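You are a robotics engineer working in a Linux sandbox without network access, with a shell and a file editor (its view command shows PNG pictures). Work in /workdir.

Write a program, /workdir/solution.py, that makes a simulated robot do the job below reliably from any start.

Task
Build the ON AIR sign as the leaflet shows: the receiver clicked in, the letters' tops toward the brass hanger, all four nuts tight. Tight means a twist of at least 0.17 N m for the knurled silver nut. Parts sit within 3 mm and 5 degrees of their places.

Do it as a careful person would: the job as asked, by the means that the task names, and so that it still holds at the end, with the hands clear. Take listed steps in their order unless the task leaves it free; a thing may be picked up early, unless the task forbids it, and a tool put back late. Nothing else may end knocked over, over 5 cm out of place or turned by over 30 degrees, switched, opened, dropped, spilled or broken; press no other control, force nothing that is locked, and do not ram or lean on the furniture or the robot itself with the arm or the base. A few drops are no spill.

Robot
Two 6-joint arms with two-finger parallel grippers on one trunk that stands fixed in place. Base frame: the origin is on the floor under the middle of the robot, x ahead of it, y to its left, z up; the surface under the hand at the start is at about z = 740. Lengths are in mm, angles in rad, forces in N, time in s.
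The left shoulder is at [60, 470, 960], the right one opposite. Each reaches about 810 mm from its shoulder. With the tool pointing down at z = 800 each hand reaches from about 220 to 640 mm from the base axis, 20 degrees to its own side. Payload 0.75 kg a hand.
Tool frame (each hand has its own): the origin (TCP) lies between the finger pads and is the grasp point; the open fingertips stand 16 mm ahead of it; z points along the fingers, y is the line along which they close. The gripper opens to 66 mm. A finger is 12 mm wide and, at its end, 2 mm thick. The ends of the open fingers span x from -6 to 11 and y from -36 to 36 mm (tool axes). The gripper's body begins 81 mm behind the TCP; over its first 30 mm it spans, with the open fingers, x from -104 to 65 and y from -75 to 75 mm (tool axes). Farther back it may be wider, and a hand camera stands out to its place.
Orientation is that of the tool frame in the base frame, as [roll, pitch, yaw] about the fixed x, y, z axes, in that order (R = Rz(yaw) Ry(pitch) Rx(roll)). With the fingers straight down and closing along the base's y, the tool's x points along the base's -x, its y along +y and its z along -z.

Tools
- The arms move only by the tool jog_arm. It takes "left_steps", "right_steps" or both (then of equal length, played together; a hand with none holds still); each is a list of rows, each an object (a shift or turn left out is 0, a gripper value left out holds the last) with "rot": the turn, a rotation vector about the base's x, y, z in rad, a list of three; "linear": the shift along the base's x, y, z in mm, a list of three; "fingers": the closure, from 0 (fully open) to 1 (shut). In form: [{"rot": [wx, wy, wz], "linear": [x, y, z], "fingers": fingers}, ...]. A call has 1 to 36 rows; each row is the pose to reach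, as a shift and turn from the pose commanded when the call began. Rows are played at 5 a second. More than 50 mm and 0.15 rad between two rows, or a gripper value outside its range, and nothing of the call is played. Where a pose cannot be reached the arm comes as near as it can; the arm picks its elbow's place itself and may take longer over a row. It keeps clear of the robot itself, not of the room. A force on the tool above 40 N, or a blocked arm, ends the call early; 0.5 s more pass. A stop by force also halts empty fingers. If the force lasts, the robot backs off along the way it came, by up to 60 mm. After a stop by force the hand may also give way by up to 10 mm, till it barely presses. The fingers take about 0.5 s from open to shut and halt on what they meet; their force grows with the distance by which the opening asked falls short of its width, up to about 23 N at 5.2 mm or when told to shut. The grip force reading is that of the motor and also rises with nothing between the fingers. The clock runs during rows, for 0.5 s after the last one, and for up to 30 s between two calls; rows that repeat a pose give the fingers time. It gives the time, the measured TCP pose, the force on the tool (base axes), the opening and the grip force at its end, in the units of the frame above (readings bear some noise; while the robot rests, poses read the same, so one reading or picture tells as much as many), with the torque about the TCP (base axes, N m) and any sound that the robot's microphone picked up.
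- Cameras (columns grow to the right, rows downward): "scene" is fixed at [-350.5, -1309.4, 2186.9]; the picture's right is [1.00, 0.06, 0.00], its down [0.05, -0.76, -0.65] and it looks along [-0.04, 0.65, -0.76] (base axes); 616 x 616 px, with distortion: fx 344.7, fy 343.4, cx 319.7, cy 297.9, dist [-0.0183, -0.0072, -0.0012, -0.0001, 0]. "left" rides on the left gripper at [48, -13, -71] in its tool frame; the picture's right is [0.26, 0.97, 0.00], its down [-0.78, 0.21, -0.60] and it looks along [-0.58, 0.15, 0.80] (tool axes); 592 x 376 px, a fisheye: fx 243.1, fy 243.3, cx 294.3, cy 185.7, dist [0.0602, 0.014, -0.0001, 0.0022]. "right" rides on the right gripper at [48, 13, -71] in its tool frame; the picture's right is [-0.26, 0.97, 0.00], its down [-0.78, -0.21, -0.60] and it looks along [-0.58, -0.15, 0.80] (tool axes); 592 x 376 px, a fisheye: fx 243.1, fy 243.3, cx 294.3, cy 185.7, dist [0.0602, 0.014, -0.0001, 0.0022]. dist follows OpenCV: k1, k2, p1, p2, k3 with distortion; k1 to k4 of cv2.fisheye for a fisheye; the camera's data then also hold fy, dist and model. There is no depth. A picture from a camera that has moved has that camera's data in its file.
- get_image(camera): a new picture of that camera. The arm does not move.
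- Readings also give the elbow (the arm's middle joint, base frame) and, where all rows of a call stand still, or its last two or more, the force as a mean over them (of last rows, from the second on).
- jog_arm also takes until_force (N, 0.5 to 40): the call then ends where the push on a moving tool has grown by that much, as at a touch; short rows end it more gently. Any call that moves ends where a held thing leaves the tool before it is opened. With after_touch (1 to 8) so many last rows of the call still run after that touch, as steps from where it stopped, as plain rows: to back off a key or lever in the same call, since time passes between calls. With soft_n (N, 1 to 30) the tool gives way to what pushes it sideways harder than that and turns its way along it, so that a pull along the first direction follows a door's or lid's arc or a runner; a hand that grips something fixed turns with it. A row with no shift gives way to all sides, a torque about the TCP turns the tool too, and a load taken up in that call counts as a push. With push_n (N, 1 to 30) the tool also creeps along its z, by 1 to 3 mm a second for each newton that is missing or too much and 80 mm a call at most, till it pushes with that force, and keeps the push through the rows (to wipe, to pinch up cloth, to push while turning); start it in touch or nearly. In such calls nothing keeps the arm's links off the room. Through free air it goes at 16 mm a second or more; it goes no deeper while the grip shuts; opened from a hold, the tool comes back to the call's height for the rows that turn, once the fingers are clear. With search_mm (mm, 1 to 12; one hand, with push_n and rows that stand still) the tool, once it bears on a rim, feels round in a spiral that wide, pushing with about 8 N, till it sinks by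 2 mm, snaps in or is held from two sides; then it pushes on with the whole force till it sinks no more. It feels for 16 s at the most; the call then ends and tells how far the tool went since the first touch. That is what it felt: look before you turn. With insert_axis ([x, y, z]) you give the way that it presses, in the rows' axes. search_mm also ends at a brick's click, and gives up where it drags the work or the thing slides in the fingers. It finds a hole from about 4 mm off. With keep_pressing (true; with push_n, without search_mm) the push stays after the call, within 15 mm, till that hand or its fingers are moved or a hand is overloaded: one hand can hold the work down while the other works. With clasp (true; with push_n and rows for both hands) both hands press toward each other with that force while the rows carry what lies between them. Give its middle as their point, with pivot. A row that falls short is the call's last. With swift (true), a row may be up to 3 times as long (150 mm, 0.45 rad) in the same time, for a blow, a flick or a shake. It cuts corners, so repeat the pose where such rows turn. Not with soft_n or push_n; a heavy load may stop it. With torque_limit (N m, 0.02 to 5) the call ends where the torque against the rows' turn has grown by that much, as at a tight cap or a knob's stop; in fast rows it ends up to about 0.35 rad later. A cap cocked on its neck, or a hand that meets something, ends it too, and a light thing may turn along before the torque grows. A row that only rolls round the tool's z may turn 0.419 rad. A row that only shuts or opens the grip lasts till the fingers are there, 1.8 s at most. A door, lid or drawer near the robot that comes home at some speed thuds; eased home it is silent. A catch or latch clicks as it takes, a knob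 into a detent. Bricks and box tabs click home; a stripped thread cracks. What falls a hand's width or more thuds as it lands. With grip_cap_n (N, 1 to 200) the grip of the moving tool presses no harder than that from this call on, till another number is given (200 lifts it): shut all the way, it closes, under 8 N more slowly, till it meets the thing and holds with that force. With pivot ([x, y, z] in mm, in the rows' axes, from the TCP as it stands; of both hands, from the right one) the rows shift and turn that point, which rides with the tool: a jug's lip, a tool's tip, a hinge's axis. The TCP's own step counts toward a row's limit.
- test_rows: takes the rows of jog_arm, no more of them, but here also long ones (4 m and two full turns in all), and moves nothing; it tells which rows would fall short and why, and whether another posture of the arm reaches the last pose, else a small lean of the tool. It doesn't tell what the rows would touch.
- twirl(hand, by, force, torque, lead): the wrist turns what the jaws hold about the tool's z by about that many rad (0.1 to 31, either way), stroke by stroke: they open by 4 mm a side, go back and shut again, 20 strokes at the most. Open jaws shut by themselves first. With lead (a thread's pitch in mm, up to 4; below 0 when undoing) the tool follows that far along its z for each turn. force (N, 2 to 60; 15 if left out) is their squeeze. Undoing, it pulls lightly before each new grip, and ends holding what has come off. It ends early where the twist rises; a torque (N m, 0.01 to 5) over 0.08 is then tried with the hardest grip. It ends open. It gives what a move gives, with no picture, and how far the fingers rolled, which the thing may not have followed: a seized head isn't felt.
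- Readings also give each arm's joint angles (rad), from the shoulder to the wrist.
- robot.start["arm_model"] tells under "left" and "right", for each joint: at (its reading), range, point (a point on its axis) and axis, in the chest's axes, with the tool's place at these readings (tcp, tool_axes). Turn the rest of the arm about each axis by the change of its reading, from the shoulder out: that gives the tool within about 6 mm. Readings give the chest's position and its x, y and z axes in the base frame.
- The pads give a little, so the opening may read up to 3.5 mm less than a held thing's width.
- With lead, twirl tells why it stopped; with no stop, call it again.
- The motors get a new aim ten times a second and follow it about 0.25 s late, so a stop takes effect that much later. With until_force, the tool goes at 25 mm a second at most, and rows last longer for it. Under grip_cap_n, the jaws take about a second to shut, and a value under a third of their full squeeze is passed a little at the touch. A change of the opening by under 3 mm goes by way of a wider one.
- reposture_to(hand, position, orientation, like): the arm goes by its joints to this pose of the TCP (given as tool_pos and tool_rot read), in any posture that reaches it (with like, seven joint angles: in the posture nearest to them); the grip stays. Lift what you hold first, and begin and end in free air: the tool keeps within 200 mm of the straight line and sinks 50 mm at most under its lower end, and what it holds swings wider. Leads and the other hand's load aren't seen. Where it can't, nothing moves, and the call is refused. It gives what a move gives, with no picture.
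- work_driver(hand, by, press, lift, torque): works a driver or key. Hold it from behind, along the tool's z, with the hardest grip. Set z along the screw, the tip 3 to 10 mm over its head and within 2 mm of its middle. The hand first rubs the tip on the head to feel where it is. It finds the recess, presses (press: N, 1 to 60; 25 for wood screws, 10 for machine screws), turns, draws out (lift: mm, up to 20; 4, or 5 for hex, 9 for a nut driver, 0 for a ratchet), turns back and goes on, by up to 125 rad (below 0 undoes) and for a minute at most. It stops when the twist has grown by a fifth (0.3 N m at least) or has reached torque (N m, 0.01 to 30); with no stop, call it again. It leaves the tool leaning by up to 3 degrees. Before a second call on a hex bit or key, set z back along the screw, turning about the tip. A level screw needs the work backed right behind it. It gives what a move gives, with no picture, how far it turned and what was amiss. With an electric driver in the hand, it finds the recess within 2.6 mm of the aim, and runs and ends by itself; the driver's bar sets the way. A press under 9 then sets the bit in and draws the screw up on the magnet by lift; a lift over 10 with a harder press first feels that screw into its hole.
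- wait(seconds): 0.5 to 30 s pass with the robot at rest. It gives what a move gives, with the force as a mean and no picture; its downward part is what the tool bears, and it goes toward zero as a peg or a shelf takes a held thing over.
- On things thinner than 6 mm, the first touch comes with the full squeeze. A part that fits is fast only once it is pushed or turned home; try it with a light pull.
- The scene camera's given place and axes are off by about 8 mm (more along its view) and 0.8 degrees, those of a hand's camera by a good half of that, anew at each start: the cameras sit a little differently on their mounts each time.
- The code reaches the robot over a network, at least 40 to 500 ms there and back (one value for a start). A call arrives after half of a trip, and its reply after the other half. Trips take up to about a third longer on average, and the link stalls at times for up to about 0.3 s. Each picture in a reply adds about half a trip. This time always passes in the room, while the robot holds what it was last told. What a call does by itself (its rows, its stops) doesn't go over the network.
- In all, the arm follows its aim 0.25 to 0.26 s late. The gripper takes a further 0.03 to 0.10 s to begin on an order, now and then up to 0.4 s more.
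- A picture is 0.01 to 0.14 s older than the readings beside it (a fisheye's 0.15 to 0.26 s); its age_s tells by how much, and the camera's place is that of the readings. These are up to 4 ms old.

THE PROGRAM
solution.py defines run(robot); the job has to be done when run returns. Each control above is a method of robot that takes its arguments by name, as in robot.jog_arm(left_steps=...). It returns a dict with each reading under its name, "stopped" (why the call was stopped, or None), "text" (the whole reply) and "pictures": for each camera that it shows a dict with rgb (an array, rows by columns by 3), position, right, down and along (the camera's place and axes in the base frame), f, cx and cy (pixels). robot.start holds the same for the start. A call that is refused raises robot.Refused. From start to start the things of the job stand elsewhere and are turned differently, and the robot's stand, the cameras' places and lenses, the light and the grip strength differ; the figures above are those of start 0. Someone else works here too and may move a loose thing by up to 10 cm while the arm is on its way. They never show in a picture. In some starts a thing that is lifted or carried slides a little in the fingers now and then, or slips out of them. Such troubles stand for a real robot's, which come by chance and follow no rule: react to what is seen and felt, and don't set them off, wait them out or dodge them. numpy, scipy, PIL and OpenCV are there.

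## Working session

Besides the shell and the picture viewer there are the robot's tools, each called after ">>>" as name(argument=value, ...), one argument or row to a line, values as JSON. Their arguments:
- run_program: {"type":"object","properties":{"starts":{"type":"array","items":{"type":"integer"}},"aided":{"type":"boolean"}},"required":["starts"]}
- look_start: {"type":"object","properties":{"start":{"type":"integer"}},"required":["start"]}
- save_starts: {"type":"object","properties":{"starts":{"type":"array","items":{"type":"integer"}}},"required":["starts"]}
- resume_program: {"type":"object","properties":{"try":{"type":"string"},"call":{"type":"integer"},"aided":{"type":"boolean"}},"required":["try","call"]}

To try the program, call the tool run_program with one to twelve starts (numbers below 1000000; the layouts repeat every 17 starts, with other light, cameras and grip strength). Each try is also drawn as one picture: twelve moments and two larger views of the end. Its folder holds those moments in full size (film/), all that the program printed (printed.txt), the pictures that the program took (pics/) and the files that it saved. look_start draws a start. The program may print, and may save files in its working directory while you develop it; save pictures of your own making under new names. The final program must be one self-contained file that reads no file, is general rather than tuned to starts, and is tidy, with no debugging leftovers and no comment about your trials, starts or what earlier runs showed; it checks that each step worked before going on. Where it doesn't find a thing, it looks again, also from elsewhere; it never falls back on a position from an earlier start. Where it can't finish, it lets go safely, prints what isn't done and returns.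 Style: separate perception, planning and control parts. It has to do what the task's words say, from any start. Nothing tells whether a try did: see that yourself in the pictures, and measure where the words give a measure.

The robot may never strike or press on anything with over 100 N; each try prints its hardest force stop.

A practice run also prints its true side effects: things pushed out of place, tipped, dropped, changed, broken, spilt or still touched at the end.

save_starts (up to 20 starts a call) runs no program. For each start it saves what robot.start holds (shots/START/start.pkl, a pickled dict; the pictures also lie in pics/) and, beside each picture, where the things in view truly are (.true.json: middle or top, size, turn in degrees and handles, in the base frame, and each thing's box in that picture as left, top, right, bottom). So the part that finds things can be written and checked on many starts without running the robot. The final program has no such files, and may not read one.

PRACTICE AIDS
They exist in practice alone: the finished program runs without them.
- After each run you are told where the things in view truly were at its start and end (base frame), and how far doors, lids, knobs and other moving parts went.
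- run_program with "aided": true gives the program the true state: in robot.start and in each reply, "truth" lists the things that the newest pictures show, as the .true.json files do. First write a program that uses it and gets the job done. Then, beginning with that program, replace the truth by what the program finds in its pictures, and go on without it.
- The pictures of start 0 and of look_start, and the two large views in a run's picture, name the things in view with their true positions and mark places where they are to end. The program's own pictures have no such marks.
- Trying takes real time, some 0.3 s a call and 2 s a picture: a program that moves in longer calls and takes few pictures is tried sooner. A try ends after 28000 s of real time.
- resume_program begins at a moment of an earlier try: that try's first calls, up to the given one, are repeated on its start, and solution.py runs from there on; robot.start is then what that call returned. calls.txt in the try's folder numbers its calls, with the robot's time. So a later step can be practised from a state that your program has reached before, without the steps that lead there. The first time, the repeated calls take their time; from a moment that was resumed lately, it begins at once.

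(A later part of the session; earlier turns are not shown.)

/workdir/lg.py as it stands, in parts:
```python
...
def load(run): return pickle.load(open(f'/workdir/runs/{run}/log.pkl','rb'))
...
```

```bash
cd /workdir; cat src/g_plan.py
```

```text
# =====================================================================================
# Planning
# =====================================================================================

def corners(a, half, centre=(0, 0)):
    signs = np.array([(1, 1), (-1, 1), (-1, -1), (1, -1)])
    return carry(a, np.c_[centre + signs * half, np.zeros(4)])


def board_corners(board):
    return np.vstack([corners(board, PANEL), corners(board, *HANGER)])


GRID_POINTS = np.stack(np.meshgrid(*[np.arange(BENCH[0][i], BENCH[1][i], GRID) for i in (0, 1)]), -1)


def cells(points):
    cell = np.round((np.asarray(points)[..., :2] - BENCH[0]) / GRID).astype(np.int32)
    return np.clip(cell, 0, np.subtract(GRID_POINTS.shape[1::-1], 1)).astype(np.int32)


def value_at(grid, points):
    cell = cells(points)
    return grid[cell[..., 1], cell[..., 0]]


def hull_mask(points):
    return cv2.fillConvexPoly(np.zeros(GRID_POINTS.shape[:2], np.uint8), cv2.convexHull(cells(points)), 1) > 0


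def disc_mask(xy, radius):
    return norm(GRID_POINTS - xy, axis=2) < radius


def distance_to(mask):
    return GRID * cv2.distanceTransform((~mask).astype(np.uint8), cv2.DIST_L2, 5)


class Relief:
    """The height of whatever stands on the table, on a grid."""

    def __init__(self, scene, board, without=()):
        self.height = np.full(GRID_POINTS.shape[:2], TABLE, np.float32)
        self._widened = {}
        for rest, (half, centre) in itertools.product(scene.rests.values(), REST_BARS):
            self._box(rest, half, centre)
        for thing in scene.things():
            if thing not in without:
                self._add(thing.kind, thing.pose)
        if board is not None:
            self._add("board", board)
            for kind, stud in scene.fitted:
                self._add(kind, board @ seat_pose(kind, stud))

    def _box(self, a, half, centre=(0, 0), above=0.0):
        inside = hull_mask(corners(a, half, centre))
        slope = -a[:2, 2] / a[2, 2]
        top = a[2, 3] + above + (GRID_POINTS[inside] - a[:2, 3]) @ slope
        self.height[inside] = np.maximum(self.height[inside], top)

    def _disc(self, centre, radius):
        inside = hull_mask(edge_circle(centre, radius, ANY, 16)[:, :3])
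        self.height[inside] = np.maximum(self.height[inside], centre[2])

    def _add(self, kind, a):
        if kind in ROUND:
            self._disc(a[:3, 3], RADIUS[kind])
        elif kind == "receiver":
            self._box(a, RECEIVER)
        elif kind == "frame":
            for sign in (-1, 1):
                self._box(a, (PANEL[0], 14), (0, 61 * sign))
                self._box(a, (14, PANEL[1]), (86 * sign, 0))
        elif kind == "plate":
            self._box(a, PANEL)
            self._box(a, (62, 55), above=13)
        else:
            self._box(a, PANEL)
            self._box(a, *HANGER)
            for stud in STUDS:
                self._disc(carry(a, np.r_[stud, STUD_HEIGHT]), STUD_RADIUS)

    def clearance(self, points, margin):
        """How far the lowest of these points lies above what is within `margin` of it."""
        if margin not in self._widened:
            size = 2 * int(round(margin / GRID)) + 1
            self._widened[margin] = cv2.dilate(self.height, cv2.getStructuringElement(cv2.MORPH_ELLIPSE, (size, size)))
        return float((points[:, 2] - value_at(self._widened[margin], points)).min())


@functools.lru_cache(maxsize=None)
def gripper_points(gap, camera=True):
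    fingers = [(np.array(hull, float) + (0, gap / 2, 0)) * (1, side, 1) for side in (-1, 1) for hull in FINGER_HULLS[:2]]
    points = [np.linspace(a, b, int(norm(a - b) / 4) + 2) for hull in fingers for a, b in itertools.combinations(hull, 2)]
    for low, high in [BODY_BOX, CAMERA_BOX] if camera else [BODY_BOX]:
        grid = np.stack(np.meshgrid(*[np.linspace(a, b, int((b - a) / 9) + 2) for a, b in zip(low, high)]), -1)
        points.append(grid.reshape(-1, 3))
    return np.vstack(points)


def stand_gap(tool):
    """How far the open gripper keeps from the robot's stand."""
    points = carry(tool, gripper_points(OPEN, camera=False))
    return np.maximum(points[:, 0] - STAND_FRONT, points[:, 2] - STAND_TOP).min()


def load_points(load):
    """Points on the underside of a held thing, in the tool's axes."""
    if load.kind in PANELS:
        flat = [(x, y, -SHEET) for x in np.linspace(-100, 100, 21) for y in np.linspace(-75, 75, 16)]
        return carry(load.pose, flat)
    foot = -HEIGHT[load.kind] * UP
    return carry(load.pose, np.vstack([edge_circle(foot, RADIUS[load.kind], ANY, 16)[:, :3], foot]))


def pinch(xy, tips, yaw, lean=0.0, along=2.5):
    """The tool's pose with the pads' point `along` over xy and the fingertips' lowest corner at height `tips`."""
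    height = tips + (FINGERTIP - 10) * np.cos(lean) + 6.5 * np.sin(lean)
    return tool_pose([xy[0], xy[1], height], yaw, lean) @ pose([-along, 0, -10.0])


@dataclass
class Grasp:
    """`grip` is the tool's pose in the axes of the thing."""
    hand: str
    grip: np.ndarray
    width: float
    opening: float
    cost: float = 0.0


# The frame is taken by the middle of a long bar, the plate by the letter I: (grip, width, opening).
PANEL_GRIPS = {"frame": [(pinch((0, 61 * side), -9.8, yaw, lean), 28.0, 46.0)
                         for side in (-1, 1) for yaw in (0, np.pi) for lean in (0, 0.25, 0.5)],
               "plate": [(pinch((0, -12), 2.0, yaw, lean), 2 * LETTER_RADIUS, 18.0)
                         for yaw in (np.pi / 2, -np.pi / 2) for lean in (0, 0.2, 0.4, 0.58)]}


def cheapest(options):
    """Of (cost, choice) pairs, the choice with the least finite cost, or None."""
    cost, choice = min(options, key=lambda option: option[0], default=(np.inf, None))
    return choice if np.isfinite(cost) else None


class Planner:
    """Chooses grasps, places and paths."""

    EASY_REACH, FULL_REACH = 520.0, 590.0
    LEANS = (0.0, 0.15, 0.3, 0.45, 0.58, 0.68, 0.76, 0.84, 0.91)
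    YAWS = np.arange(24) * np.pi / 12
    # Where upright pads take a part: along the tool's x, and the fingertips' height over the part's foot.
    PINCH = {"long": (2.5, 10.0), "short": (2.5, 3.5), "nut": (0.2, 3.0), "receiver": (2.5, 8.0)}

    def __init__(self, calibration, scene):
        self.calibration, self.scene = calibration, scene

    def relief(self, *without):
        return Relief(self.scene, self.calibration.board(), without)

    def distance(self, hand, xy):
        return norm(np.asarray(xy)[..., :2] - self.calibration.kinematics[hand].shoulder[:2], axis=-1)

    def nearer_hand(self, xy):
        return min(HANDS, key=lambda hand: self.distance(hand, xy))

    def strain(self, hand, tool, rises=(0.0, 80.0)):
        """How awkward a pose is for an arm, also when raised by each of `rises`; infinite where out of reach."""
        kinematics, worst = self.calibration.kinematics[hand], 0.0
        for rise in rises:
            stretch = norm(tool[:3, 3] + rise * UP - kinematics.HAND * tool[:3, 2] - kinematics.shoulder)
            if stretch > self.FULL_REACH + (6 if rise else 0):
                return np.inf
            q = self.calibration.joints(hand, raised(tool, rise))
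            if not kinematics.allows(q):
                return np.inf
            gap = np.inf if rise or tool[0, 3] > 360 else stand_gap(kinematics.forward(q))
            if gap < -2:
                return np.inf
            worst = max(worst, (max(0.0, stretch - self.EASY_REACH) / 45) ** 2 + 0.08 * q[5] ** 2 + q[3] ** 2
                        + max(0.0, 12 - gap) / 3)
        return worst + 2 * sum(other == hand and norm(tool[:2, 3] - a[:2, 3]) < 35 and norm(tool[:3, :3] - a[:3, :3]) < 0.45
                               for other, a in self.scene.mishaps)

    @staticmethod
    def crowding(relief, tool, opening):
        """0 where the open gripper has ample room in this pose, infinite where it has none."""
        points = carry(tool, gripper_points(round(opening)))
        for margin, cost in ((12, 0.0), (8, 0.7), (4, 2.5), (2, 6.0)):
            if relief.clearance(points, margin) > 0.3:
                return cost
        return np.inf

    def _grasp(self, hand, thing, tool, width, relief):
        cost, room = self.strain(hand, tool), 0
        if np.isfinite(cost):
            crowding, room = min((self.crowding(relief, tool, min(width + room, OPEN)) + extra, room)
                                 for room, extra in ((18, 0), (11, 1)))
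            cost += crowding
        return cost, Grasp(hand, inverse(thing) @ tool, width, min(width + room, OPEN), cost)

    def part_grasp(self, hand, part, lean, relief):
        """The best way to take a small part from the table with this hand and lean, or None."""
        if part.kind == "receiver":
            ways = [(yaw_of(part.pose) + k * np.pi / 2, 2 * RECEIVER[1 - k % 2]) for k in range(0, 4, 1 if lean else 2)]
        else:
            ways = [(yaw, 2 * RADIUS[part.kind]) for yaw in self.YAWS]
        along, tips = self.PINCH[part.kind] if lean == 0 else (2.5, 3.0 + 0.5 * (HEIGHT[part.kind] - 14))
        tips += part.pose[2, 3] - HEIGHT[part.kind]
        return cheapest(self._grasp(hand, part.pose, pinch(part.xy, tips, yaw, lean, along), width, relief)
                        for yaw, width in ways)

    def panel_grasps(self, panel):
        """All ways to take a panel where it lies. The frame is gripped no deeper than there is room under it."""
        grasps, relief = [], self.relief(panel)
        for grip, width, opening in PANEL_GRIPS[panel.kind]:
            lift = max(0.0, 0.8 - relief.clearance(carry(panel.pose @ grip, gripper_points(round(opening))), 2))
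            for hand in HANDS:
                cost = self.strain(hand, panel.pose @ grip) + 12 * lean_of(grip) + lift / 3
                if lift < (6.5 if panel.kind == "frame" else 2) and np.isfinite(cost):
                    grasps.append(Grasp(hand, raised(grip, lift), width, opening, cost))
        return grasps

    def grasp_towards(self, kind, grasps, place):
        """Of a panel's grasps, the one that best suits this place too (the frame goes either way round), or None."""
        places = [place, place @ pose(axes=rot_z(np.pi))][:2 if kind == "frame" else 1]
        costs = [grasp.cost + min(self.strain(grasp.hand, a @ grasp.grip, (0, 45)) for a in places) for grasp in grasps]
        return cheapest((cost, replace(grasp, cost=cost)) for cost, grasp in zip(costs, grasps))

    def panel_grasp(self, panel):
        """The grasp by which a panel can be both taken and fitted, or None."""
        return self.grasp_towards(panel.kind, self.panel_grasps(panel), self.calibration.board() @ seat_pose(panel.kind))

    def board_grasp(self, board, goal):
        """A hold on the socket's walls, or on the fitted plate, by which the board can be slid to the goal; or None."""
        relief, options = Relief(self.scene, board, self.scene.parts), []
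        if self.scene.has("plate"):
            for hand, (grip, width, opening) in itertools.product(HANDS, PANEL_GRIPS["plate"]):
                grip = seat_pose("plate") @ grip
                options.append((self.strain(hand, board @ grip), Grasp(hand, grip, width, opening)))
        else:
            for hand, lean, k in itertools.product(HANDS, self.LEANS[:-2], range(4)):
                tool = board @ pinch(SOCKET_AT, 1.0, k * np.pi / 2, lean)
                cost, grasp = self._grasp(hand, board, tool, 2 * SOCKET_OUTER[1 - k % 2], relief)
                options.append((cost + 0.5 * (k % 2), grasp))
        way = [blend(board, goal, share) for share in np.linspace(0.15, 1, 7)]
        return cheapest((cost + max(self.strain(grasp.hand, a @ grasp.grip) for a in way) + 6 * lean_of(grasp.grip), grasp)
                        for cost, grasp in options if np.isfinite(cost))

    def reaches(self, board):
        """How far each stud, and the socket, lies from the nearer shoulder."""
        places = carry(board, np.c_[np.vstack([STUDS, SOCKET_AT]), np.zeros(5)])
        return np.min([self.distance(hand, places) for hand in HANDS], axis=0)

    def brink(self, board):
        """How far the board lies from the table's near edge; its hanger may stand over."""
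        return min(corners(board, PANEL)[:, 0].min() - self.scene.edge, board_corners(board)[:, 0].min() - STAND_FRONT)

    def board_in_reach(self, reach):
        board = self.calibration.board()
        return self.reaches(board).max() < reach and self.brink(board) > -10

    def site_cost(self, board, panel_grasps):
        """How awkward it is to build the sign with the board here."""
        reach, brink = self.reaches(board), self.brink(board)
        if reach.max() > 562 or brink < 0:
            return np.inf
        grasps = [self.grasp_towards(kind, ways, board @ seat_pose(kind)) for kind, ways in panel_grasps.items()]
        socket = carry(board, seat_pose("receiver")[:3, 3])
        handovers = sum(self.distance(self.nearer_hand(part.xy), socket) > 565 for part in self.scene.loose("receiver"))
        return (((np.maximum(reach[:4] - 490, 0) / 45) ** 2).sum() + max(0, 30 - brink) / 12 + handovers
                + sum(grasp.cost if grasp else 20 for grasp in grasps))

    @staticmethod
    def sweep(route):
        """The part of the table that the board passes over as it is slid from each of these poses to the next."""
        return np.any([hull_mask(np.vstack([board_corners(blend(a, b, share)) for share in np.linspace(0, 1, 5)]))
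                       for a, b in zip(route, route[1:])], axis=0)

    def in_the_way(self, sweep):
        """The loose things that the board would meet."""
        room = distance_to(sweep & ~hull_mask(board_corners(self.calibration.board())))
        return ([part for part in self.scene.parts if value_at(room, part.xy) < RADIUS[part.kind] + 13]
                + [panel for panel in self.scene.panels.values() if value_at(room, load_points(panel)).min() < 8])

    def route(self):
        """The board's poses from where it lies to where both arms together reach all of it from above; or None."""
        board = self.calibration.board()
        rests = Relief(self.scene, None, self.scene.things()).height > TABLE
        blocked = (distance_to(rests) < 7) & (distance_to(hull_mask(board_corners(board))) > 3)
        goals = [level_pose((x, y), board[2, 3], yaw_of(board) + turn) for x in range(290, 400, 12)
                 for y in range(-60, 61, 20) for turn in np.radians(np.arange(-90, 91, 15))]
        options, panel_grasps = [], {kind: self.panel_grasps(panel) for kind, panel in self.scene.panels.items()}
        for goal in goals:
            cost = self.site_cost(goal, panel_grasps)
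            if np.isfinite(cost):
                sweep = self.sweep([board, goal])
                clearing = sum(6 if thing.kind in PANELS else 1.2 for thing in self.in_the_way(sweep))
                options.append((cost + clearing + 1.5 * abs(step_between(board, goal)[5]) + 50 * (blocked & sweep).any(), goal))
        goals = [goal for _, goal in sorted(options, key=lambda option: option[0])[:90:3]]
        routes = [[board, goal] for goal in goals]
        routes += [[board, level_pose(blend(board, goal, share)[:2, 3], board[2, 3], yaw_of(board)), goal]
                   for goal in goals for share in (0.8, 0.6)]
        return next((route for route in routes if not (blocked & self.sweep(route)).any()
                     and all(self.brink(b) > -10 and self.board_grasp(a, b) for a, b in zip(route, route[1:]))), None)

    def hands_for(self, kind, stud):
        """The hands that reach a part's place from above."""
        xy = carry(self.calibration.board(), seat_pose(kind, stud)[:3, 3])
        return [hand for hand in HANDS if self.distance(hand, xy) < 578] or [self.nearer_hand(xy)]

    def next_part(self, kind, studs):
        """The easiest (part, grasp, stud) that one upright hand can see through, or None."""
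        options = []
        for part in self.scene.loose(kind):
            relief = self.relief(part)
            grasps = {hand: self.part_grasp(hand, part, 0.0, relief) for hand in HANDS}
            for stud in studs:
                xy = carry(self.calibration.board(), seat_pose(kind, stud)[:3, 3])
                options += [(grasps[hand].cost + self.distance(hand, xy) / 100 + 3 * self.scene.misses_at(part.xy),
                             (part, grasps[hand], stud)) for hand in self.hands_for(kind, stud) if grasps[hand]]
        return cheapest(options)

    def hindrances(self, part):
        """The things without one of which this part could be taken, the nearest first."""
        others = [thing for thing in self.scene.things() if thing is not part]
        for thing in sorted(others, key=lambda thing: norm(thing.xy - part.xy)):
            relief = self.relief(part, thing)
            if norm(thing.xy - part.xy) < 250 and any(self.part_grasp(hand, part, lean, relief)
                                                      for hand in HANDS for lean in self.LEANS):
                yield thing

    def taker(self, part):
        """The hand on whose side parts of this kind are scarcer."""
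        others = [self.nearer_hand(other.xy) for other in self.scene.loose(part.kind) if other is not part]
        return min(HANDS, key=lambda hand: (others.count(hand), self.distance(hand, part.xy)))

    def panel_aside(self, panel, keep_free):
        """A grasp and a better place for a panel, on its rest or on the table, away from `keep_free`; or None."""
        relief, kind, rest = self.relief(panel), panel.kind, self.scene.rests.get(panel.kind)
        room, grasps = distance_to(~self.scene.bare | (relief.height > TABLE)), self.panel_grasps(panel)
        places = [level_pose((x, y), TABLE + SHEET, turn * np.pi / 4)
                  for x in range(290, 600, 30) for y in range(-480, 481, 30) for turn in range(8)]
        places = [a for a in places if value_at(room, load_points(Thing(kind, a))).min() > 10]
        if rest is not None:
            on_rest = [rest @ level_pose((x, y), SHEET, turn * np.pi / 2)
                       for x in (-25, 0, 25) for y in (-35, 0, 35) for turn in range(4)]
            places += [a for a in on_rest if relief.clearance(load_points(Thing(kind, a)), 6) > -1.5]
        options, seat = [], self.calibration.board() @ seat_pose(kind)
        for place in places:
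            onward = min(self.strain(hand, place @ grip) + self.strain(hand, seat @ grip, (0, 45)) + 12 * lean_of(grip)
                         for hand in HANDS for grip, _, _ in PANEL_GRIPS[kind])
            covered = 0 if keep_free is None else hull_mask(corners(place, np.add(PANEL, 15)))[keep_free].mean()
            cost = min(onward, 20) + 25 * covered + 8 * (covered > 0)
            options += [(cost + grasp.cost + self.strain(grasp.hand, place @ grasp.grip), (grasp, place)) for grasp in grasps]
        return cheapest(options)

    def transfer(self, part, taker, keep_free=None):
        """A grasp, and a place for the part from which `taker` can fetch it (or nearer to that); or None."""
        relief = self.relief(part)
        room = distance_to(~self.scene.bare | (relief.height > TABLE))[::4, ::4] - RADIUS[part.kind]
        if keep_free is None:
            room *= self.distance(taker, GRID_POINTS[::4, ::4]) < max(self.distance(taker, part.xy) - 30, 540)
        else:
            room = np.minimum(room, distance_to(keep_free)[::4, ::4] - RADIUS[part.kind] - 6)
        spots, room = GRID_POINTS[::4, ::4][room > 14], room[room > 14]
        reach = self.distance(taker, spots)
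        costs = (np.maximum(32 - room, 0) / 5 + np.maximum(reach - 510, 0) / 25 + 8 * (reach > 570)
                 + np.maximum(330 - reach, 0) / 25 + np.maximum(250 - spots[:, 0], 0) / 15 + norm(spots - part.xy, axis=1) / 300)
        costs[norm(spots - part.xy, axis=1) < 25] = np.inf
        options = []
        for hand, lean in itertools.product(HANDS, self.LEANS):
            grasp = self.part_grasp(hand, part, lean, relief)
            if grasp is None:
                continue
            beyond = np.maximum(self.distance(hand, spots) - 200 * np.sin(lean) - self.EASY_REACH, 0)
            ranked = np.argsort(costs + np.where(beyond < 62, (beyond / 45) ** 2, np.inf))
            for spot, yaw in itertools.product(ranked[[k * k for k in range(14) if k * k < len(ranked)]], self.YAWS[::2]):
                place = level_pose(spots[spot], part.pose[2, 3], yaw)
                cost = grasp.cost + 4 * lean + costs[spot] + self.strain(hand, place @ grasp.grip)
                if np.isfinite(cost):
                    options.append((cost + self.crowding(relief, place @ grasp.grip, grasp.opening), (grasp, place)))
        return cheapest(options)

    def seat_for(self, hand, load, stud):
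        """The held part's place on the board, turned to suit the arm and the camera; or None."""
        board, relief, options = self.calibration.board(), self.relief(), []
        for spin in self.YAWS if load.kind in ROUND else (0,) if load.kind == "plate" else (0, np.pi):
            seat = seat_pose(load.kind, stud) @ pose(axes=rot_z(spin))
            tool = seat @ inverse(load.pose)
            cost = self.strain(hand, board @ tool, (0, 45))
            if stud is not None and np.isfinite(cost):
                cost += 3 * norm(tool[:2, 0] + (0, np.sign(STUDS[stud][1])))
                cost += min(self.crowding(relief, board @ raised(tool, 6), 32), 8) / 2
                if self.scene.has("nut", stud):
                    cost += 20 * np.maximum(0.75 - self.roll_window(hand, board @ tool, stud), 0).sum()
                elif load.kind == "nut":
                    room = self.calibration.kinematics[hand].roll_room(self.calibration.joints(hand, board @ tool))
                    cost += 3 * np.maximum(np.subtract((2.0, 0.8), room), 0).sum()
            options.append((cost, seat))
        return cheapest(options)

    def roll_window(self, hand, tool, stud):
        """How far open fingers round a nut can turn clockwise, and anticlockwise, and still keep off the letters."""
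        room = self.calibration.kinematics[hand].roll_room(self.calibration.joints(hand, tool))
        letters = SPINE[norm(SPINE - STUDS[stud], axis=1) < 31] - STUDS[stud]
        closing = yaw_of(inverse(self.calibration.board()) @ tool) + np.pi / 2
        ahead = (closing - np.arctan2(letters[:, 1], letters[:, 0])) % np.pi
        clear = [turn.min(initial=np.inf) - 0.55 for turn in (ahead, np.pi - ahead)]
        return np.minimum(np.subtract(room, (0.6, 0)), clear)

    def reach_for(self, kind, stud, tips, along):
        """A hand, and its pose in the board's axes with the fingertips' point `along` at `tips` over a fitted part."""
        hand = self.nearer_hand(carry(self.calibration.board(), seat_pose(kind, stud)[:3, 3]))
        part = inverse(pinch((0, 0), tips, 0.0, along=along))
        seat = self.seat_for(hand, Thing(kind, part), stud)
        return hand, None if seat is None else seat @ inverse(part)

    def viewpoint(self, xy, turn=0.0):
        """A hand and a pose from which its camera sees the table round this spot."""
        hand = self.nearer_hand(xy)
        shoulder, far = self.calibration.kinematics[hand].shoulder[:2], self.distance(hand, xy)
        outward = (xy - shoulder) / far
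        heading = np.arctan2(outward[1], outward[0]) + turn
        offset = xy - 25 * np.array([np.cos(heading), np.sin(heading)]) - shoulder
        position = shoulder + offset / norm(offset) * np.clip(norm(offset), 240, 540)
        return hand, tool_pose([*position, 915], heading, 0.0 if far < 570 or turn else 0.2)

    def path(self, hand, start, goal, points, relief):
        """Tool poses from start to goal: up, across above everything, and down. None where out of reach."""
        ends = [self.calibration.joints(hand, tool) for tool in (start, goal)]
        if any(q is None for q in ends):
            return None
        across = []
        for share in np.linspace(0, 1, 25):
            tool = self.calibration.tool(hand, ends[0] + share * (ends[1] - ends[0]))
            across.append(raised(tool, start[2, 3] + share * (goal[2, 3] - start[2, 3]) - tool[2, 3]))
        lowest = np.array([tool[2, 3] + 14 - relief.clearance(carry(tool, points), 16) for tool in across])
        lowest = np.maximum(lowest, [STAND_TOP + 30 if stand_gap(tool) < 8 else 0 for tool in across])
        if all(tool[2, 3] >= low for tool, low in zip(across, lowest)):
            return across
        level = max(lowest.max(), min(start[2, 3], goal[2, 3]))
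        return [start] + [raised(tool, max(0.0, level - tool[2, 3])) for tool in across] + [goal]
```

```bash
cd /workdir; cut -c1-200 runs/017_start314/trace.txt | grep -n "" | sed -n 1,110p | cut -d: -f2-
```

```text
0 STEP receiver [None] t 0.00
1 moved left [280. 400. 930.] by 337.33 miss [ 1.2 -1.7 -0.3] [-0.25 -0.29  0.32]
2 moved right [ 280. -400.  930.] by 300.03 miss [ 2.   1.7 -1.9] [-0.08 -0.17 -0.09]
3 moved left [280. 400. 930.] by 2.77 miss [ 0.4 -0.3 -0.1] [ 0.1  -0.   -0.03]
5 moved left [290. 230. 930.] by 173.10 miss [ 1.1  0.6 -0.6] [0.02 0.29 0.02]
7 moved left [290.  60. 930.] by 172.22 miss [-0.1  2.1  0.3] [-0.32  0.06  0.02]
9 moved left [400.  40. 920.] by 290.15 miss [-0.8 -0.1  2.2] [0.21 0.   0.32]
11 moved left [380. 100. 900.] by 227.42 miss [-1.5  1.6 -1.8] [-0.1   0.52 -0.08]
13 moved left [470.  70. 920.] by 117.84 miss [-1.   0.8 -0.9] [0.16 0.57 0.03]
15 moved left [540. 230. 930.] by 176.07 miss [ 1.2 -0.4  0.6] [ 0.02 -0.11  0.14]
17 moved left [480. 230. 930.] by 389.96 miss [-0.6  1.   0.8] [ 0.42 -0.23  0.38]
19 moved left [530. 400. 930.] by 450.18 miss [ 1.3 -2.4  1. ] [-0.07 -0.17  0.2 ]
21 moved left [410. 400. 930.] by 121.59 miss [0.5 1.7 0.9] [ 0.21 -0.   -0.09]
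23 moved right [ 280. -400.  930.] by 2.97 miss [ 0.7  0.4 -1.1] [ 0.21  0.11 -0.02]
25 moved right [ 290. -230.  930.] by 173.22 miss [ 0.2 -0.3 -1.6] [0.24 0.29 0.2 ]
27 moved right [290. -60. 930.] by 172.82 miss [-1.1 -0.6 -0.8] [ 0.21  0.06 -0.03]
29 moved right [400. -40. 920.] by 290.01 miss [0.9 0.8 0.6] [ 0.09 -0.   -0.21]
31 moved right [ 380. -100.  900.] by 227.31 miss [ 0.5  0.6 -0.2] [-0.21 -0.06 -0.03]
33 moved right [470. -70. 920.] by 115.23 miss [-1.1  0.6 -0.6] [-0.08  0.29 -0.36]
35 moved right [ 540. -230.  930.] by 176.80 miss [ 0.3 -0.2  0.8] [-0.02 -0.23  0.24]
37 moved right [ 480. -230.  930.] by 391.84 miss [0.4 0.6 0.1] [-0.33  0.06 -0.09]
39 moved right [ 530. -400.  930.] by 448.49 miss [-0.6  0.7 -0.4] [ 0.18 -0.29 -0.2 ]
41 moved right [ 410. -400.  930.] by 119.35 miss [ 0.9 -0.5  1.5] [-0.09 -0.29 -0.09]
42 calib right 179 0.88 [535.6  -64.52  -2.31  -0.01  -0.03  -2.92]
42 calib right 205 0.77 [-2.65  4.84  0.06  0.02  0.02  0.  ]
42 calib right 159 0.92 [ 2.72  0.84 -0.14  0.    0.    0.  ]
42 calib left 188 0.81 [-3.88 -8.18 -5.38 -0.02 -0.03  0.04]
42 calib right 136 0.91 [ 1.39  0.06 -0.24 -0.    0.    0.  ]
42 calib right 206 0.92 [ 1.56 -0.71  0.06 -0.    0.    0.  ]
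42 calib right 122 0.75 [-0.11  0.37 -0.92 -0.    0.    0.  ]
42 calib left 191 0.77 [ 1.14 -1.87 -3.13 -0.01 -0.01  0.  ]
42 calib left 206 0.81 [ 2.68 -2.32 -1.39 -0.   -0.   -0.  ]
42 calib left 133 0.86 [-1.72  0.71 -1.9  -0.   -0.01  0.  ]
42 calib right 128 0.73 [ 0.28 -0.76 -0.86 -0.    0.    0.  ]
42 panel frame 168 0.86 [547.02 238.55 759.97] 0.00
42 panel plate 326 0.98 [ 447.49 -309.75  757.69] 0.01
42 parts short(387,-30)2.0 nut(321,-10)1.8 long(341,-122)1.6 long(437,116)1.4 nut(296,-145)1.3 short(557,67)1.3 short(381,-114)1.2 nut(359,173)1.2 receiver(625,73)0.7 nut(415,373)0.6 long(412,278)0.6 
42 STEP receiver [None] t 73.50
42 TAKE short right [387.12 -30.5 ] lean 0.15 cost 0.01
43 moved right [387.61 -29.65 830.51] by 404.10 miss [ 0.4   0.22 -0.29] [ 0.02  0.31 -0.19]
44 part short 60 1.00 [ 0.24 -0.1   0.79]
45 moved right [387.85 -29.75 784.51] by 45.54 miss [-0.27  0.93 -1.  ] [-0.09  0.2  -0.14]
46 part short 60 1.00 [-0.37  0.23  0.63]
47 moved right [387.48 -29.52 760.51] by 22.82 miss [ 0.95  1.35 -0.84] [-0.08 -0.08  0.07]
48 part short 60 0.98 [0.27 0.17 0.52]
49 nudge [ 0.   -4.99  5.76  0.    0.    0.  ] [-0.09 -1.84  0.96  1.99 -4.1  -2.65] [ 0.89  1.67 -0.23]
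50 nudge [ 0.   -4.49  7.86  0.    0.    0.  ] [ 0.03 -3.71  4.77  0.06 -4.05  2.  ] [0.8  1.56 0.57]
51 part short 60 1.00 [-1.13 -0.39  0.53]
52 nudge [0.   0.   5.16 0.   0.   0.  ] [ 0.35 -0.21  2.6  -1.34  5.19 -1.83] [-0.22 -0.31 -0.16]
53 grip short 17.80 18.60
54 moved right [387.22 -29.07 800.57] by 40.00 miss [0.58 0.89 0.43] [-0.03 -0.12  0.1 ]
55 held short 42 1.00 [1.37 0.06 5.55] [0.63 1.19 0.87] [ 0. -0.  0.]
56 moved right [ 344.32 -175.59  784.69] by 168.57 miss [1.4  0.51 1.45] [-0.06 -0.3   0.22]
57 held short 42 0.98 [1.47 0.04 5.47] [-0.05 -0.11  0.06] [ 0. -0. -0.]
58 moved right [ 344.36 -175.49  762.63] by 23.66 miss [-0.73  1.   -0.3 ] [-0.39 -0.07  0.03]
59 put [-0.96  1.23  0.21] 0.46 0.00
61 moved right [ 344.36 -173.79  800.04] by 40.00 miss [-1.16 -0.74 -0.75] [-0.12  0.09 -0.18]
62 part short 60 1.00 [-0.08 -0.44  0.5 ]
62 TAKE nut right [321.44 -10.5 ] lean 0.00 cost 0.11
63 moved right [321.54 -10.33 829.35] by 171.75 miss [-0.65 -0.29 -0.25] [-0.17 -0.01  0.03]
64 part nut 36 1.00 [0.75 0.04 0.15]
65 moved right [322.29 -10.28 783.35] by 45.86 miss [-0.01  0.83  0.23] [-0.06 -0.18  0.02]
66 part nut 36 1.00 [-0.25  0.3   0.03]
67 moved right [322.03  -9.98 759.35] by 24.19 miss [0.26 1.23 0.28] [-0.09 -0.24  0.07]
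68 part nut 36 1.00 [ 0.17  0.12 -0.01]
69 grip nut 23.50 25.00
70 moved right [322.29  -9.45 799.82] by 40.00 miss [ 1.46  2.42 -0.25] [ 0.08 -0.57 -0.07]
71 held nut 32 0.97 [ 0.42 -0.13  5.41] [0.21 0.09 0.41] [ 0. -0.  0.]
72 moved right [ 304.1  -215.58  784.41] by 226.49 miss [ 0.05  2.66 -0.05] [-0.23 -0.24 -0.47]
73 held nut 32 0.91 [ 0.51 -0.13  5.37] [-0.04 -0.07  0.04] [-0. -0.  0.]
74 moved right [ 304.14 -215.5   762.37] by 22.05 miss [1.14 2.85 8.25] [-0.08 -0.57  0.19]
75 put [ 1.61  2.99 10.85] 0.22 0.00
75 SETBACK the knurled nut met something as it was put down t 144.70
76 moved right [ 305.77 -212.54  850.  ] by 79.78 miss [-1.22 -1.   -4.31] [-0.13  0.3  -0.07]
77 moved right [322.25  -9.54 784.37] by 217.22 miss [-0.17 -1.   -1.69] [-0.03  0.12  0.36]
78 held nut 32 0.84 [-0.    0.03  4.25] [0.12 0.52 1.12] [ 0. -0.  0.]
79 moved right [322.13 -10.06 761.25] by 21.48 miss [-0.46 -0.78 -0.93] [-0.12  0.28 -0.  ]
80 put [-0.46 -0.68 -0.92] 0.30 0.00
82 moved right [321.78 -10.63 797.32] by 40.00 miss [ 0.24  1.04 -0.76] [-0.04 -0.23  0.04]
83 part nut 36 1.00 [-0.84 -2.12  0.05]
84 moved right [ 470.22 -118.83  915.  ] by 220.23 miss [ 1.08  1.26 -0.38] [ 0.07 -0.44 -0.33]
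85 board right 317 0.74 [ 0.22  0.13 -0.27] [-0.02  0.08 -0.03]
85 STEP receiver [None] t 164.90
85 TAKE long right [ 341.73 -122.32] lean 0.00 cost 0.00
86 moved right [ 343.49 -120.55  836.35] by 150.41 miss [2.1  1.4  1.28] [-0.25 -0.21  0.35]
87 part long 50 1.00 [ 0.75 -1.26  0.15]
88 moved right [ 344.24 -121.82  801.35] by 36.21 miss [-0.56  1.44  0.07] [-0.36  0.06 -0.08]
89 part long 50 1.00 [0.28 1.86 0.08]
90 moved right [ 344.53 -119.96  766.35] by 35.03 miss [-1.04 -0.65 -0.14] [-0.25  0.23  0.1 ]
91 part long 50 1.00 [ 0.28  0.21 -0.25]
92 grip long 17.80 19.00
93 moved right [ 344.21 -119.53  806.22] by 40.00 miss [-0.36  0.05  0.19] [-0.07  0.29  0.02]
94 held long 44 0.98 [ 2.33 -0.12  1.25] [ 0.02 -0.15 -0.04] [ 0. -0.  0.]
95 moved right [ 314.22 -215.29  791.26] by 170.29 miss [-0.33  1.08 -1.13] [0.15 0.19 0.02]
96 held long 44 0.95 [ 2.28 -0.12  1.4 ] [ 0.03  0.04 -0.14] [-0.  0. -0.]
97 moved right [ 314.17 -215.31  769.4 ] by 20.69 miss [0.75 1.17 7.49] [-0.21 -0.01  0.16]
98 put [1.07 1.29 5.02] 0.16 0.00
98 SETBACK the long silver spacer met something as it was put down t 187.70
99 moved right [ 315.26 -214.03  850.  ] by 78.59 miss [-1.92 -1.9  -2.82] [0.35 0.34 0.1 ]
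100 moved right [ 344.57 -119.83  791.4 ] by 170.37 miss [-0.3   0.86 -1.24] [-0.16  0.   -0.05]
101 held long 42 0.93 [ 3.67 -0.05 -6.64] [-1.02 -0.96  8.03] [ 0.27 -0.15  0.  ]
102 moved right [ 345.57 -118.9   761.35] by 28.97 miss [-0.05 -0.2  -0.62] [ 0.03  0.16 -0.35]
103 put [-0.18 -0.09 -0.1 ] 0.28 0.00
105 moved right [ 345.44 -118.88  798.14] by 40.00 miss [ 0.07  0.72 -0.4 ] [-0.12 -0.11 -0.02]
106 part long 50 1.00 [-0.17 -0.56 -0.08]
107 moved right [ 470.21 -118.82  915.  ] by 172.44 miss [ 0.17 -0.26  1.29] [ 0.02 -0.25 -0.22]
108 board right 319 0.76 [-0.01  0.02  0.06] [0.05 0.11 0.02]
108 STEP receiver [None] t 206.90
108 TAKE long left [437.51 116.15] lean 0.00 cost 0.02
109 moved right [ 280. -400.  930.] by 350.44 miss [1.07 1.74 0.42] [-0.07 -0.1   0.08]
```

```bash
cd /workdir; cat dv.py; cat t44.py; ls runs/017_start314; python - <<'P'
import pickle
L=pickle.load(open('runs/017_start314/log.pkl','rb'))
print(type(L), len(L))
print(L[0].keys() if isinstance(L[0],dict) else L[0])
P
```

```text
import pickle,json,glob,sys,time
for f in sorted(glob.glob('/workdir/src/[a-z]_*.py')): exec(compile(open(f).read(),f,'exec'))
np.set_printoptions(precision=2,suppress=True,linewidth=220)
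def trace(*a): pass
def grid(ims,out='tmp/a.png',cols=2,scale=1,rot=False):
    ims=[cv2.resize(np.ascontiguousarray(np.clip(i[::-1,::-1] if rot else i,0,255).astype(np.uint8)),None,fx=scale,fy=scale,interpolation=cv2.INTER_CUBIC) for i in ims]
    ims=[np.dstack([i]*3) if i.ndim==2 else i for i in ims]
    h=max(i.shape[0] for i in ims); w=max(i.shape[1] for i in ims)
    M=np.zeros(((len(ims)+cols-1)//cols*h,cols*w,3),np.uint8)
    for k,i in enumerate(ims):
        M[k//cols*h:k//cols*h+i.shape[0],k%cols*w:k%cols*w+i.shape[1]]=i
        cv2.putText(M,str(k),(k%cols*w+3,k//cols*h+14),0,0.5,(255,255,0),1)
    cv2.imwrite(out,M[:,:,::-1])
def mkview(h,r,p): return View(h,np.array(r[h+'_joint angles'])[[0,1,3,4,5,6]],r[h+'_finger_gap'],Lens(p),cv2.GaussianBlur(p['rgb'].astype(np.float32),(0,0),.7))
def nominal(st,h):
    p=st['pictures'][h]; return inverse(pose(st[h+'_tool_pos'],Rotation.from_euler('xyz',st[h+'_tool_rot']).as_matrix()))@pose(p['position'],np.c_[p['right'],p['down'],p['along']])
def loadviews(run):
    st,log=pickle.load(open(f'runs/{run}/log.pkl','rb')); last=st; V=[]
    for i,(n,k,r) in enumerate(log):
        if 'left_tool_pos' in r: last=r
        if n=='get_image' and k['camera']!='scene': v=mkview(k['camera'],last,r['pictures'][k['camera']]); v.i=i; v.truth=r.get('truth'); V.append(v)
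    return st,V
KIND={'studded back board':'board','gold frame':'frame','lettered clear plate':'plate','long silver spacer':'long','short black spacer':'short','white receiver':'receiver','knurled silver nut':'nut'}
def truth(s):
    s%=17; T=[]
    for h in ('scene','left','right'):
        for t in json.load(open(f'shots/{s}/pics/000_{h}.true.json'))['things']:
            if t['name'] in KIND and not any(u['name']==t['name'] and np.hypot(*np.subtract(u['centre'],t['centre'])[:2])<3 for u in T): T.append(t)
    T=[(KIND[t['name']],np.array(t['centre'],float),np.radians(t['yaw'])) for t in T]
    T+={2:[('long',np.array([560.,-166,752]),0)],12:[('short',np.array([429.,348,747]),0)],13:[('short',np.array([548.,-88,747]),0)]}.get(s,[])
    return [(k,c-(rot_z(y)@[0,12,0] if k=='board' else 0),y) for k,c,y in T]
def overlay(v,cam,items,scale=2,gamma=.8):
    im=cv2.resize((255*(v.image/255.)**gamma).astype(np.uint8),None,fx=scale,fy=scale,interpolation=cv2.INTER_CUBIC)
    for outline,T in items:
        seen=inverse(cam)@T; E=outline(inverse(seen)[:3,3]); f=find_edges(v,seen,E,2)
        if f is None: continue
        uv=v.lens.project(carry(seen,f[0])); r=((f[1]-uv)*f[2]).sum(1)
        for u,w,e in zip(uv,f[3],r): cv2.circle(im,tuple(int(round(a)) for a in (u+.5)*scale-.5),1,(0,220,0) if w>0 and abs(e)<.8 else (255,0,255),-1)
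    return im
_VC={}
def snap(run,call):
    """calibration, scene, load at the last snapshot at or before call; and a function giving prepared views by call number"""
    S=pickle.load(open(f'runs/{run}/snaps.pkl','rb')); d=S[max(k for k in S if k<=call)]
    t=lambda x: x and Thing(*x)
    C=Calibration(); vars(C).update(d['cal']); sc=Scene(); vars(sc).update(d['scene'])
    sc.parts=[t(p) for p in d['parts']]; sc.panels={k:t(p) for k,p in d['panels'].items()}
    if run not in _VC: _VC.clear(); _VC[run]={v.i+1:v for v in loadviews(run)[1]}
    def view(i):
        v=_VC[run][i]
        if v.blind is None: v.blind=v.lens.blind(C.mount[v.hand],v.gap); v.wood=table_colour(v,C.camera(v))
        return v
    return C,sc,{k:t(p) for k,p in d['load'].items()},view
def true_board(v):
    for t in v.truth or []:
        if 'board' in t['name']: y=np.radians(t['yaw']); return level_pose(np.array(t['centre'])-rot_z(y)@[0,12,0],754,y)
from dv import *
run=sys.argv[1]; ims=[]
for c in map(int,sys.argv[2:]):
    C,S,L,view=snap(run,c); v=view(c); ims.append(v.image)
grid(ims,cols=2,scale=1.2,rot=True)
calls.txt
film
film.png
log.pkl
pics
printed.txt
snaps.pkl
solution.py
trace.txt
<class 'tuple'> 2
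dict_keys(['stopped', 'text', 't', 'left_tool_pos', 'left_tool_rot', 'left_wrist_force', 'left_moment', 'left_finger_gap', 'left_finger_force', 'left_joint angles', 'left_elbow', 'right_tool_pos', 'right_tool_rot', 'right_wrist_force', 'right_moment', 'right_finger_gap', 'right_finger_force', 'right_joint angles', 'right_elbow', 'chest position', 'chest axes', 'truth', 'pictures', 'arm_model'])
```

```bash
cd /workdir; cat src/f_scene.py; cat src/dev.py
```

```text
# =====================================================================================
# Perception: the sign as built so far, and what the hands hold
# =====================================================================================

@dataclass
class Scene:
    """What lies where, and how far the sign has got. Its parts are (kind, stud) pairs; the stud may be None."""
    parts: list = field(default_factory=list)
    panels: dict = field(default_factory=dict)
    rests: dict = field(default_factory=dict)
    bare: np.ndarray = None
    edge: float = None
    fitted: set = field(default_factory=set)
    fastened: set = field(default_factory=set)
    nut_turns: dict = field(default_factory=dict)
    # Spots to look at again right away, spots that a panel used to cover, and spots where a grasp came to nothing.
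    unsure: list = field(default_factory=list)
    uncovered: list = field(default_factory=list)
    misses: list = field(default_factory=list)
    # The (hand, tool pose) pairs at which something went wrong.
    mishaps: list = field(default_factory=list)

    def has(self, kind, stud=None):
        return (kind, stud) in self.fitted

    def misses_at(self, xy):
        return sum(norm(xy - spot) < 12 for spot in self.misses)

    def stack_height(self, stud):
        return max([0.0] + [SEAT[kind] for kind, at in self.fitted if at in (stud, None) and kind != "receiver"])

    def things(self):
        return self.parts + list(self.panels.values())

    def loose(self, kind):
        return [part for part in self.parts if part.kind == kind and self.misses_at(part.xy) < 3]

    def add(self, thing):
        if thing.kind in PANELS:
            self.panels[thing.kind] = thing
        else:
            self.parts.append(thing)

    def remove(self, thing):
        self.parts = [part for part in self.parts if part is not thing]
        self.panels.pop(thing.kind, None)

    def doubt(self, thing):
        self.remove(thing)
        self.unsure.append(thing.xy)
        self.misses.append(thing.xy)


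def lies_over(panel, xy, margin):
    return bool(np.all(np.abs(carry(inverse(panel), np.r_[xy, panel[2, 3]])[:2]) < np.add(PANEL, margin)))


def update_parts(scene, views, calibration):
    """Strikes off the parts that these views show to be gone, and adds the new ones."""
    def gone(part):
        face = carry(part.pose, edge_circle(np.zeros(3), 6.5, ANY, 12)[:, :3])
        return any(looks_bare(view, calibration.camera(view), face) > 0.9 for view in views
                   if norm(calibration.camera(view)[:3, 3] - part.pose[:3, 3]) < 330)

    covers = [calibration.board()] + [panel.pose for panel in scene.panels.values()]
    found = [part for part in spot_small_parts(views, calibration)
             if part.weight > 0.15 and not any(lies_over(cover, part.xy, -2) for cover in covers)]
    kept = [old for old in scene.parts if all(norm(old.xy - new.xy) > 17 for new in found) and not gone(old)]
    scene.parts = found + kept
    trace("parts", *["%s(%d,%d)%.1f" % (part.kind, *part.xy, part.weight) for part in scene.parts])


def near_edge(wood, points):
    """Where the table begins, seen from the robot."""
    solid = np.lib.stride_tricks.sliding_window_view(wood[np.abs(points[:, 0, 1]) < 350], 5, axis=1).all(axis=2)
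    return float(np.median(points[0, solid.argmax(axis=1), 0]))


def map_bare_table(scene, views, calibration):
    """Marks where there is table with nothing on it but the board or small parts."""
    likeness, points = mosaic(views, calibration, "table", TABLE, GRID)
    bare = np.nan_to_num(likeness) > 0.55
    if scene.edge is None:
        scene.edge = near_edge(bare, points)
    bare |= np.all(np.abs(carry(inverse(calibration.board()), points)[..., :2]) < np.add(PANEL, (12, 28)), axis=2)
    for part in scene.parts:
        bare |= norm(points[..., :2] - part.xy, axis=2) < RADIUS[part.kind] + 14
    bare = cv2.morphologyEx(bare.astype(np.uint8), cv2.MORPH_CLOSE, np.ones((4, 4), np.uint8))
    bare = (bare > 0) & (points[..., 0] > scene.edge)
    scene.bare = bare if scene.bare is None else bare | scene.bare


def take_stock(scene, views, calibration):
    """Brings the scene up to date with these views."""
    for kind in PANELS:
        if kind not in scene.panels and not scene.has(kind):
            panel = spot_panel(views, calibration, kind)
            if panel is not None:
                scene.add(panel)
        if kind in scene.panels and scene.bare is None:
            rest = spot_rest(views, calibration, scene.panels[kind])
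            if rest is not None:
                scene.rests[kind] = rest
    update_parts(scene, views, calibration)
    map_bare_table(scene, views, calibration)


def seat_pose(kind, stud=None):
    """A part's place on the board."""
    xy = SOCKET_AT if kind == "receiver" else (0, 0) if stud is None else STUDS[stud]
    return level_pose(xy, SEAT[kind])


def sign_outline(eye, scene, load=None):
    """The board with what is on it, less what is hidden. `load` is a held thing with its pose in the board's axes."""
    things = [Thing(kind, seat_pose(kind, stud)) for kind, stud in scene.fitted if kind != "receiver"]
    things += [] if load is None else [load]
    edges = [board_outline(eye, scene.has("receiver"))]
    for stud, xy in enumerate(STUDS):
        if not scene.has("nut", stud):
            edges.append(stud_outline(eye, xy, scene.stack_height(stud)))
        if scene.has("short", stud):
            edges.append(foot_outline(eye, np.r_[xy, SEAT["frame"]], "short"))
    if scene.has("frame"):
        edges.append(lifted(fitted_frame_outline(eye - SEAT["frame"] * UP), SEAT["frame"]))
    edges = np.vstack(edges)
    for thing in things:
        edges = edges[~hides(thing.kind, thing.pose, eye, edges[:, :3])]
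    if scene.has("plate"):
        letters = lifted(plate_outline(eye - SEAT["plate"] * UP)[::3], SEAT["plate"])
        if load is not None:
            letters = letters[~hides(load.kind, load.pose, eye, letters[:, :3])]
        edges = np.vstack([edges, letters])
    return edges


def track_board(view, calibration, scene, load=None):
    """The board as this view shows it, which also refines the calibration; None if it isn't near its place."""
    camera, guess = calibration.camera(view), calibration.board()
    over = load and Thing(load.kind, inverse(guess) @ calibration.tool(view.hand, view.q) @ load.pose)
    outline = functools.partial(sign_outline, scene=scene, load=over)
    doubt = 2 * calibration.board_doubt(view) + spread(1.5, 0.1, 0.001, 0.015)
    play = 1.3 if scene.has("frame") else 0.8
    fit = fit_outline([(view, camera, outline)], guess, doubt, (5, 3, 2, 2), play)
    for span, turn in ((8, 0.06), (22, 0.2)):
        if fit.share < 0.72:
            start = slide_outline(view, camera, outline, guess, span, np.linspace(-turn, turn, 7))
            other = fit_outline([(view, camera, outline)], start, doubt, (5, 3, 2, 2), play)
            fit = other if other.agreeing > 1.1 * fit.agreeing and other.share > fit.share else fit
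    change = step_between(guess, fit.pose)
    trace("board", view.hand, fit.shown, fit.share, change[:3], np.degrees(change[3:]))
    if fit.share < (0.5 if norm(change[:2]) < 4 else 0.62) or fit.agreeing < 25:
        return guess if fit.shown < 40 else None
    seen = inverse(camera) @ fit.pose
    calibration.loosen_board(0.3 + max(0.0, norm(change[:2]) - 1), 0.003 + abs(change[5]))
    calibration.learn(view, fit)
    return calibration.camera(view) @ seen


def find_board_again(views, calibration, scene):
    """Looks for the board, by the topmost panel on it, all round its last place. Tells whether it was found."""
    last = calibration.board()
    kind, height = next((entry for entry in (("plate", SEAT["plate"] + LETTER_AXIS), ("frame", SEAT["frame"]))
                         if scene.has(entry[0])), ("board", 0.0))
    for spot in spot_flat_things(views, calibration, kind, last[2, 3] + height, 2, around(last[:2, 3], 260)):
        yaw = yaw_of(last) + wrapped(yaw_of(spot) - yaw_of(last), np.pi)
        calibration.set_board(level_pose(spot[:2, 3], 0, yaw), 6, 0.05)
        if sum(track_board(view, calibration, scene) is not None for view in views) > len(views) / 2:
            return True
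    calibration.set_board(last, 6, 0.05)
    return False


def refit_part(view, camera, part, span):
    """A small part near where it was last seen, or None."""
    if part.kind in ROUND:
        outlines, turns = [OUTLINES[part.kind], functools.partial(held_round_outline, kind=part.kind)], (0.0,)
    else:
        outlines, turns = [OUTLINES[part.kind]], np.linspace(-0.15, 0.15, 5)
    for outline, least in zip(outlines, (0.55, 0.7)):
        start = slide_outline(view, camera, outline, part.pose, span, turns)
        fit = fit_outline([(view, camera, outline)], start, spread(4, 0.7, 0.01, 0.1), (5, 3, 2))
        trace("part", part.kind, fit.shown, fit.share, step_between(part.pose, fit.pose)[:3])
        if fit.share > least and fit.agreeing >= 15:
            return level_pose(fit.pose[:2, 3], part.pose[2, 3], yaw_of(part.pose if part.kind in ROUND else fit.pose))
    return None


def gripped(thing, tool, grip):
    """A thing's pose in the tool's axes, once the closing fingers have centred it and squared it up."""
    held, planned = inverse(tool) @ thing.pose, inverse(grip)
    if thing.kind not in ROUND:
        held = pose(axes=rot_z(-rotvec(held[:3, :3] @ planned[:3, :3].T)[2])) @ held
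    held[1, 3] = planned[1, 3]
    return held


def has_slid(kind, held, grip):
    """Whether a held thing has moved so far in the fingers that it had better be taken anew."""
    change = step_between(inverse(grip), held)
    shift, tilt = (3.5, 0.07) if kind == "nut" else (8.0, 0.2)
    return norm(change[:2]) > shift or norm(change[3:5]) > tilt


def measure_held(view, mount, kind, guess):
    """A held thing's pose in the tool's axes, or None where it isn't seen there."""
    outline = functools.partial(held_round_outline, kind=kind) if kind in ROUND else OUTLINES[kind]
    shots = [(view, mount, outline)]
    if kind in PANELS:
        fit = fit_outline(shots, guess, spread(3, 3, 0.05, 0.03), (12, 8, 5, 3, 2, 2))
    else:
        fit = fit_outline(shots, guess, spread(2, 1.5, 0.08, 0.03), (8, 5, 3, 2))
        if norm(step_between(guess, fit.pose)[3:5]) < 0.04:
            fit = fit_outline(shots, guess, spread(2, 0.7, 0.0005, 0.03), (8, 5, 3, 2))
    if fit.share < 0.7:
        for tip in ((0, 0), (0.15, 0), (-0.15, 0), (0, 0.15), (0, -0.15)):
            start = slide_outline(view, mount, outline, guess @ pose(axes=rot([*tip, 0])), 8)
            other = fit_outline(shots, start, spread(4, 4, 0.12, 0.08), (10, 6, 4, 2, 2))
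            fit = other if other.agreeing > 1.15 * fit.agreeing else fit
    change = step_between(guess, fit.pose)
    trace("held", kind, fit.shown, fit.share, fit.pose[:3, 3], change[:3], np.degrees(change[3:]))
    return fit.pose if fit.share > 0.5 else None




class Recorder:
    def __init__(self, robot):
        self.robot, self.start, self.Refused, self.log = robot, robot.start, robot.Refused, []

    def __getattr__(self, name):
        def call(**k):
            try:
                r = getattr(self.robot, name)(**k)
            except self.Refused as e:
                self.log.append((name, k, {'refused': str(e)})); raise
            self.log.append((name, k, r)); return r
        return call


_run, _init = run, Builder.__init__
TRACE, SNAPS, RESUME = [], {}, None


def snapshot(b):
    import copy
    t = lambda x: x and (x.kind, x.pose, x.weight)
    s = b.scene
    return copy.deepcopy(dict(cal={k: v for k, v in vars(b.calibration).items() if k != 'kinematics'}, arms={k: v for k, v in vars(b.arms).items() if k in ('q', 'lag', 'axis', 'clicked', 'nominal_mount')},
        parts=[t(p) for p in s.parts], panels={k: t(p) for k, p in s.panels.items()}, load={k: t(p) for k, p in b.load.items()},
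        held={k: p and (vars(p.grasp), p.source) for k, p in b.load.items()}, job=dict(sited=b.sited, searches=b.searches),
        scene={k: v for k, v in vars(s).items() if k not in ('parts', 'panels')}))


def restore(b, d):
    t = lambda x: x and Thing(*x)
    vars(b.calibration).update(d['cal']); vars(b.arms).update(d['arms']); vars(b.scene).update(d['scene']); vars(b).update(d['job'])
    b.scene.parts = [t(p) for p in d['parts']]; b.scene.panels = {k: t(p) for k, p in d['panels'].items()}
    b.load = {k: p and Load(*p, grasp=Grasp(**d['held'][k][0]), source=d['held'][k][1]) for k, p in d['load'].items()}


def _dev_init(self, robot):
    globals()['BUILDER'] = self
    if RESUME:
        import pickle, base64, zlib
        fake = dict(position=[0, 0, 0], right=[1, 0, 0], down=[0, 1, 0], along=[0, 0, 1])
        robot.start = dict(robot.start, pictures={h: fake for h in HANDS})
    _init(self, robot)
    if RESUME: restore(self, pickle.loads(zlib.decompress(base64.b64decode(RESUME)))[round(float(robot.start['t']))])


Builder.__init__ = _dev_init


def run(robot):
    import pickle, traceback
    rec = Recorder(robot)
    globals()['REC'] = rec
    try:
        _run(rec)
    except Exception:
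        trace('CRASH', traceback.format_exc()); raise
    finally:
        pickle.dump((rec.start, rec.log), open('log.pkl', 'wb')); pickle.dump(SNAPS, open('snaps.pkl', 'wb'))
        if TRACE: open('trace.txt', 'w').write('\n'.join(TRACE) + '\n')


def trace(*a):
    np.set_printoptions(precision=2, suppress=True, linewidth=220)
    TRACE.append('%d ' % len(REC.log) + ' '.join('%.2f' % x if isinstance(x, float) else str(x) for x in a))
    if a[0] in ('STEP', 'FIT', 'SNAP', 'SETBACK', 'TAKE'): SNAPS[len(REC.log)] = snapshot(BUILDER)


def said(r):
    import re
    return ' | '.join(l for l in r['text'].split('\n') if not re.match('(left|right)[_ ]|chest|t: ', l))


def trace_jog(arms, hand, options, reply):
    if reply["stopped"] or options or "heard" in reply["text"]:
        trace("jog", hand, options, arms.tool(hand)[:3, 3], reply[hand + "_wrist_force"], arms.gap(hand), said(reply))


def trace_aim(b, hand, mouth, height, point, rounds):
    load, tool = b.load[hand], b.arms.tool(hand); M = mouths(load.kind)
    off = carry(tool @ load.pose, M) + height * b.arms.dip_line(hand, point) - carry(mouth, M)
    trace("aim", load.kind, rounds, "h %.1f" % height, (off @ tool[:3, :3] * [1, 1, -1]).ravel(), "yaw %.2f" % np.degrees(step_between(mouth, tool @ load.pose)[5]))
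```

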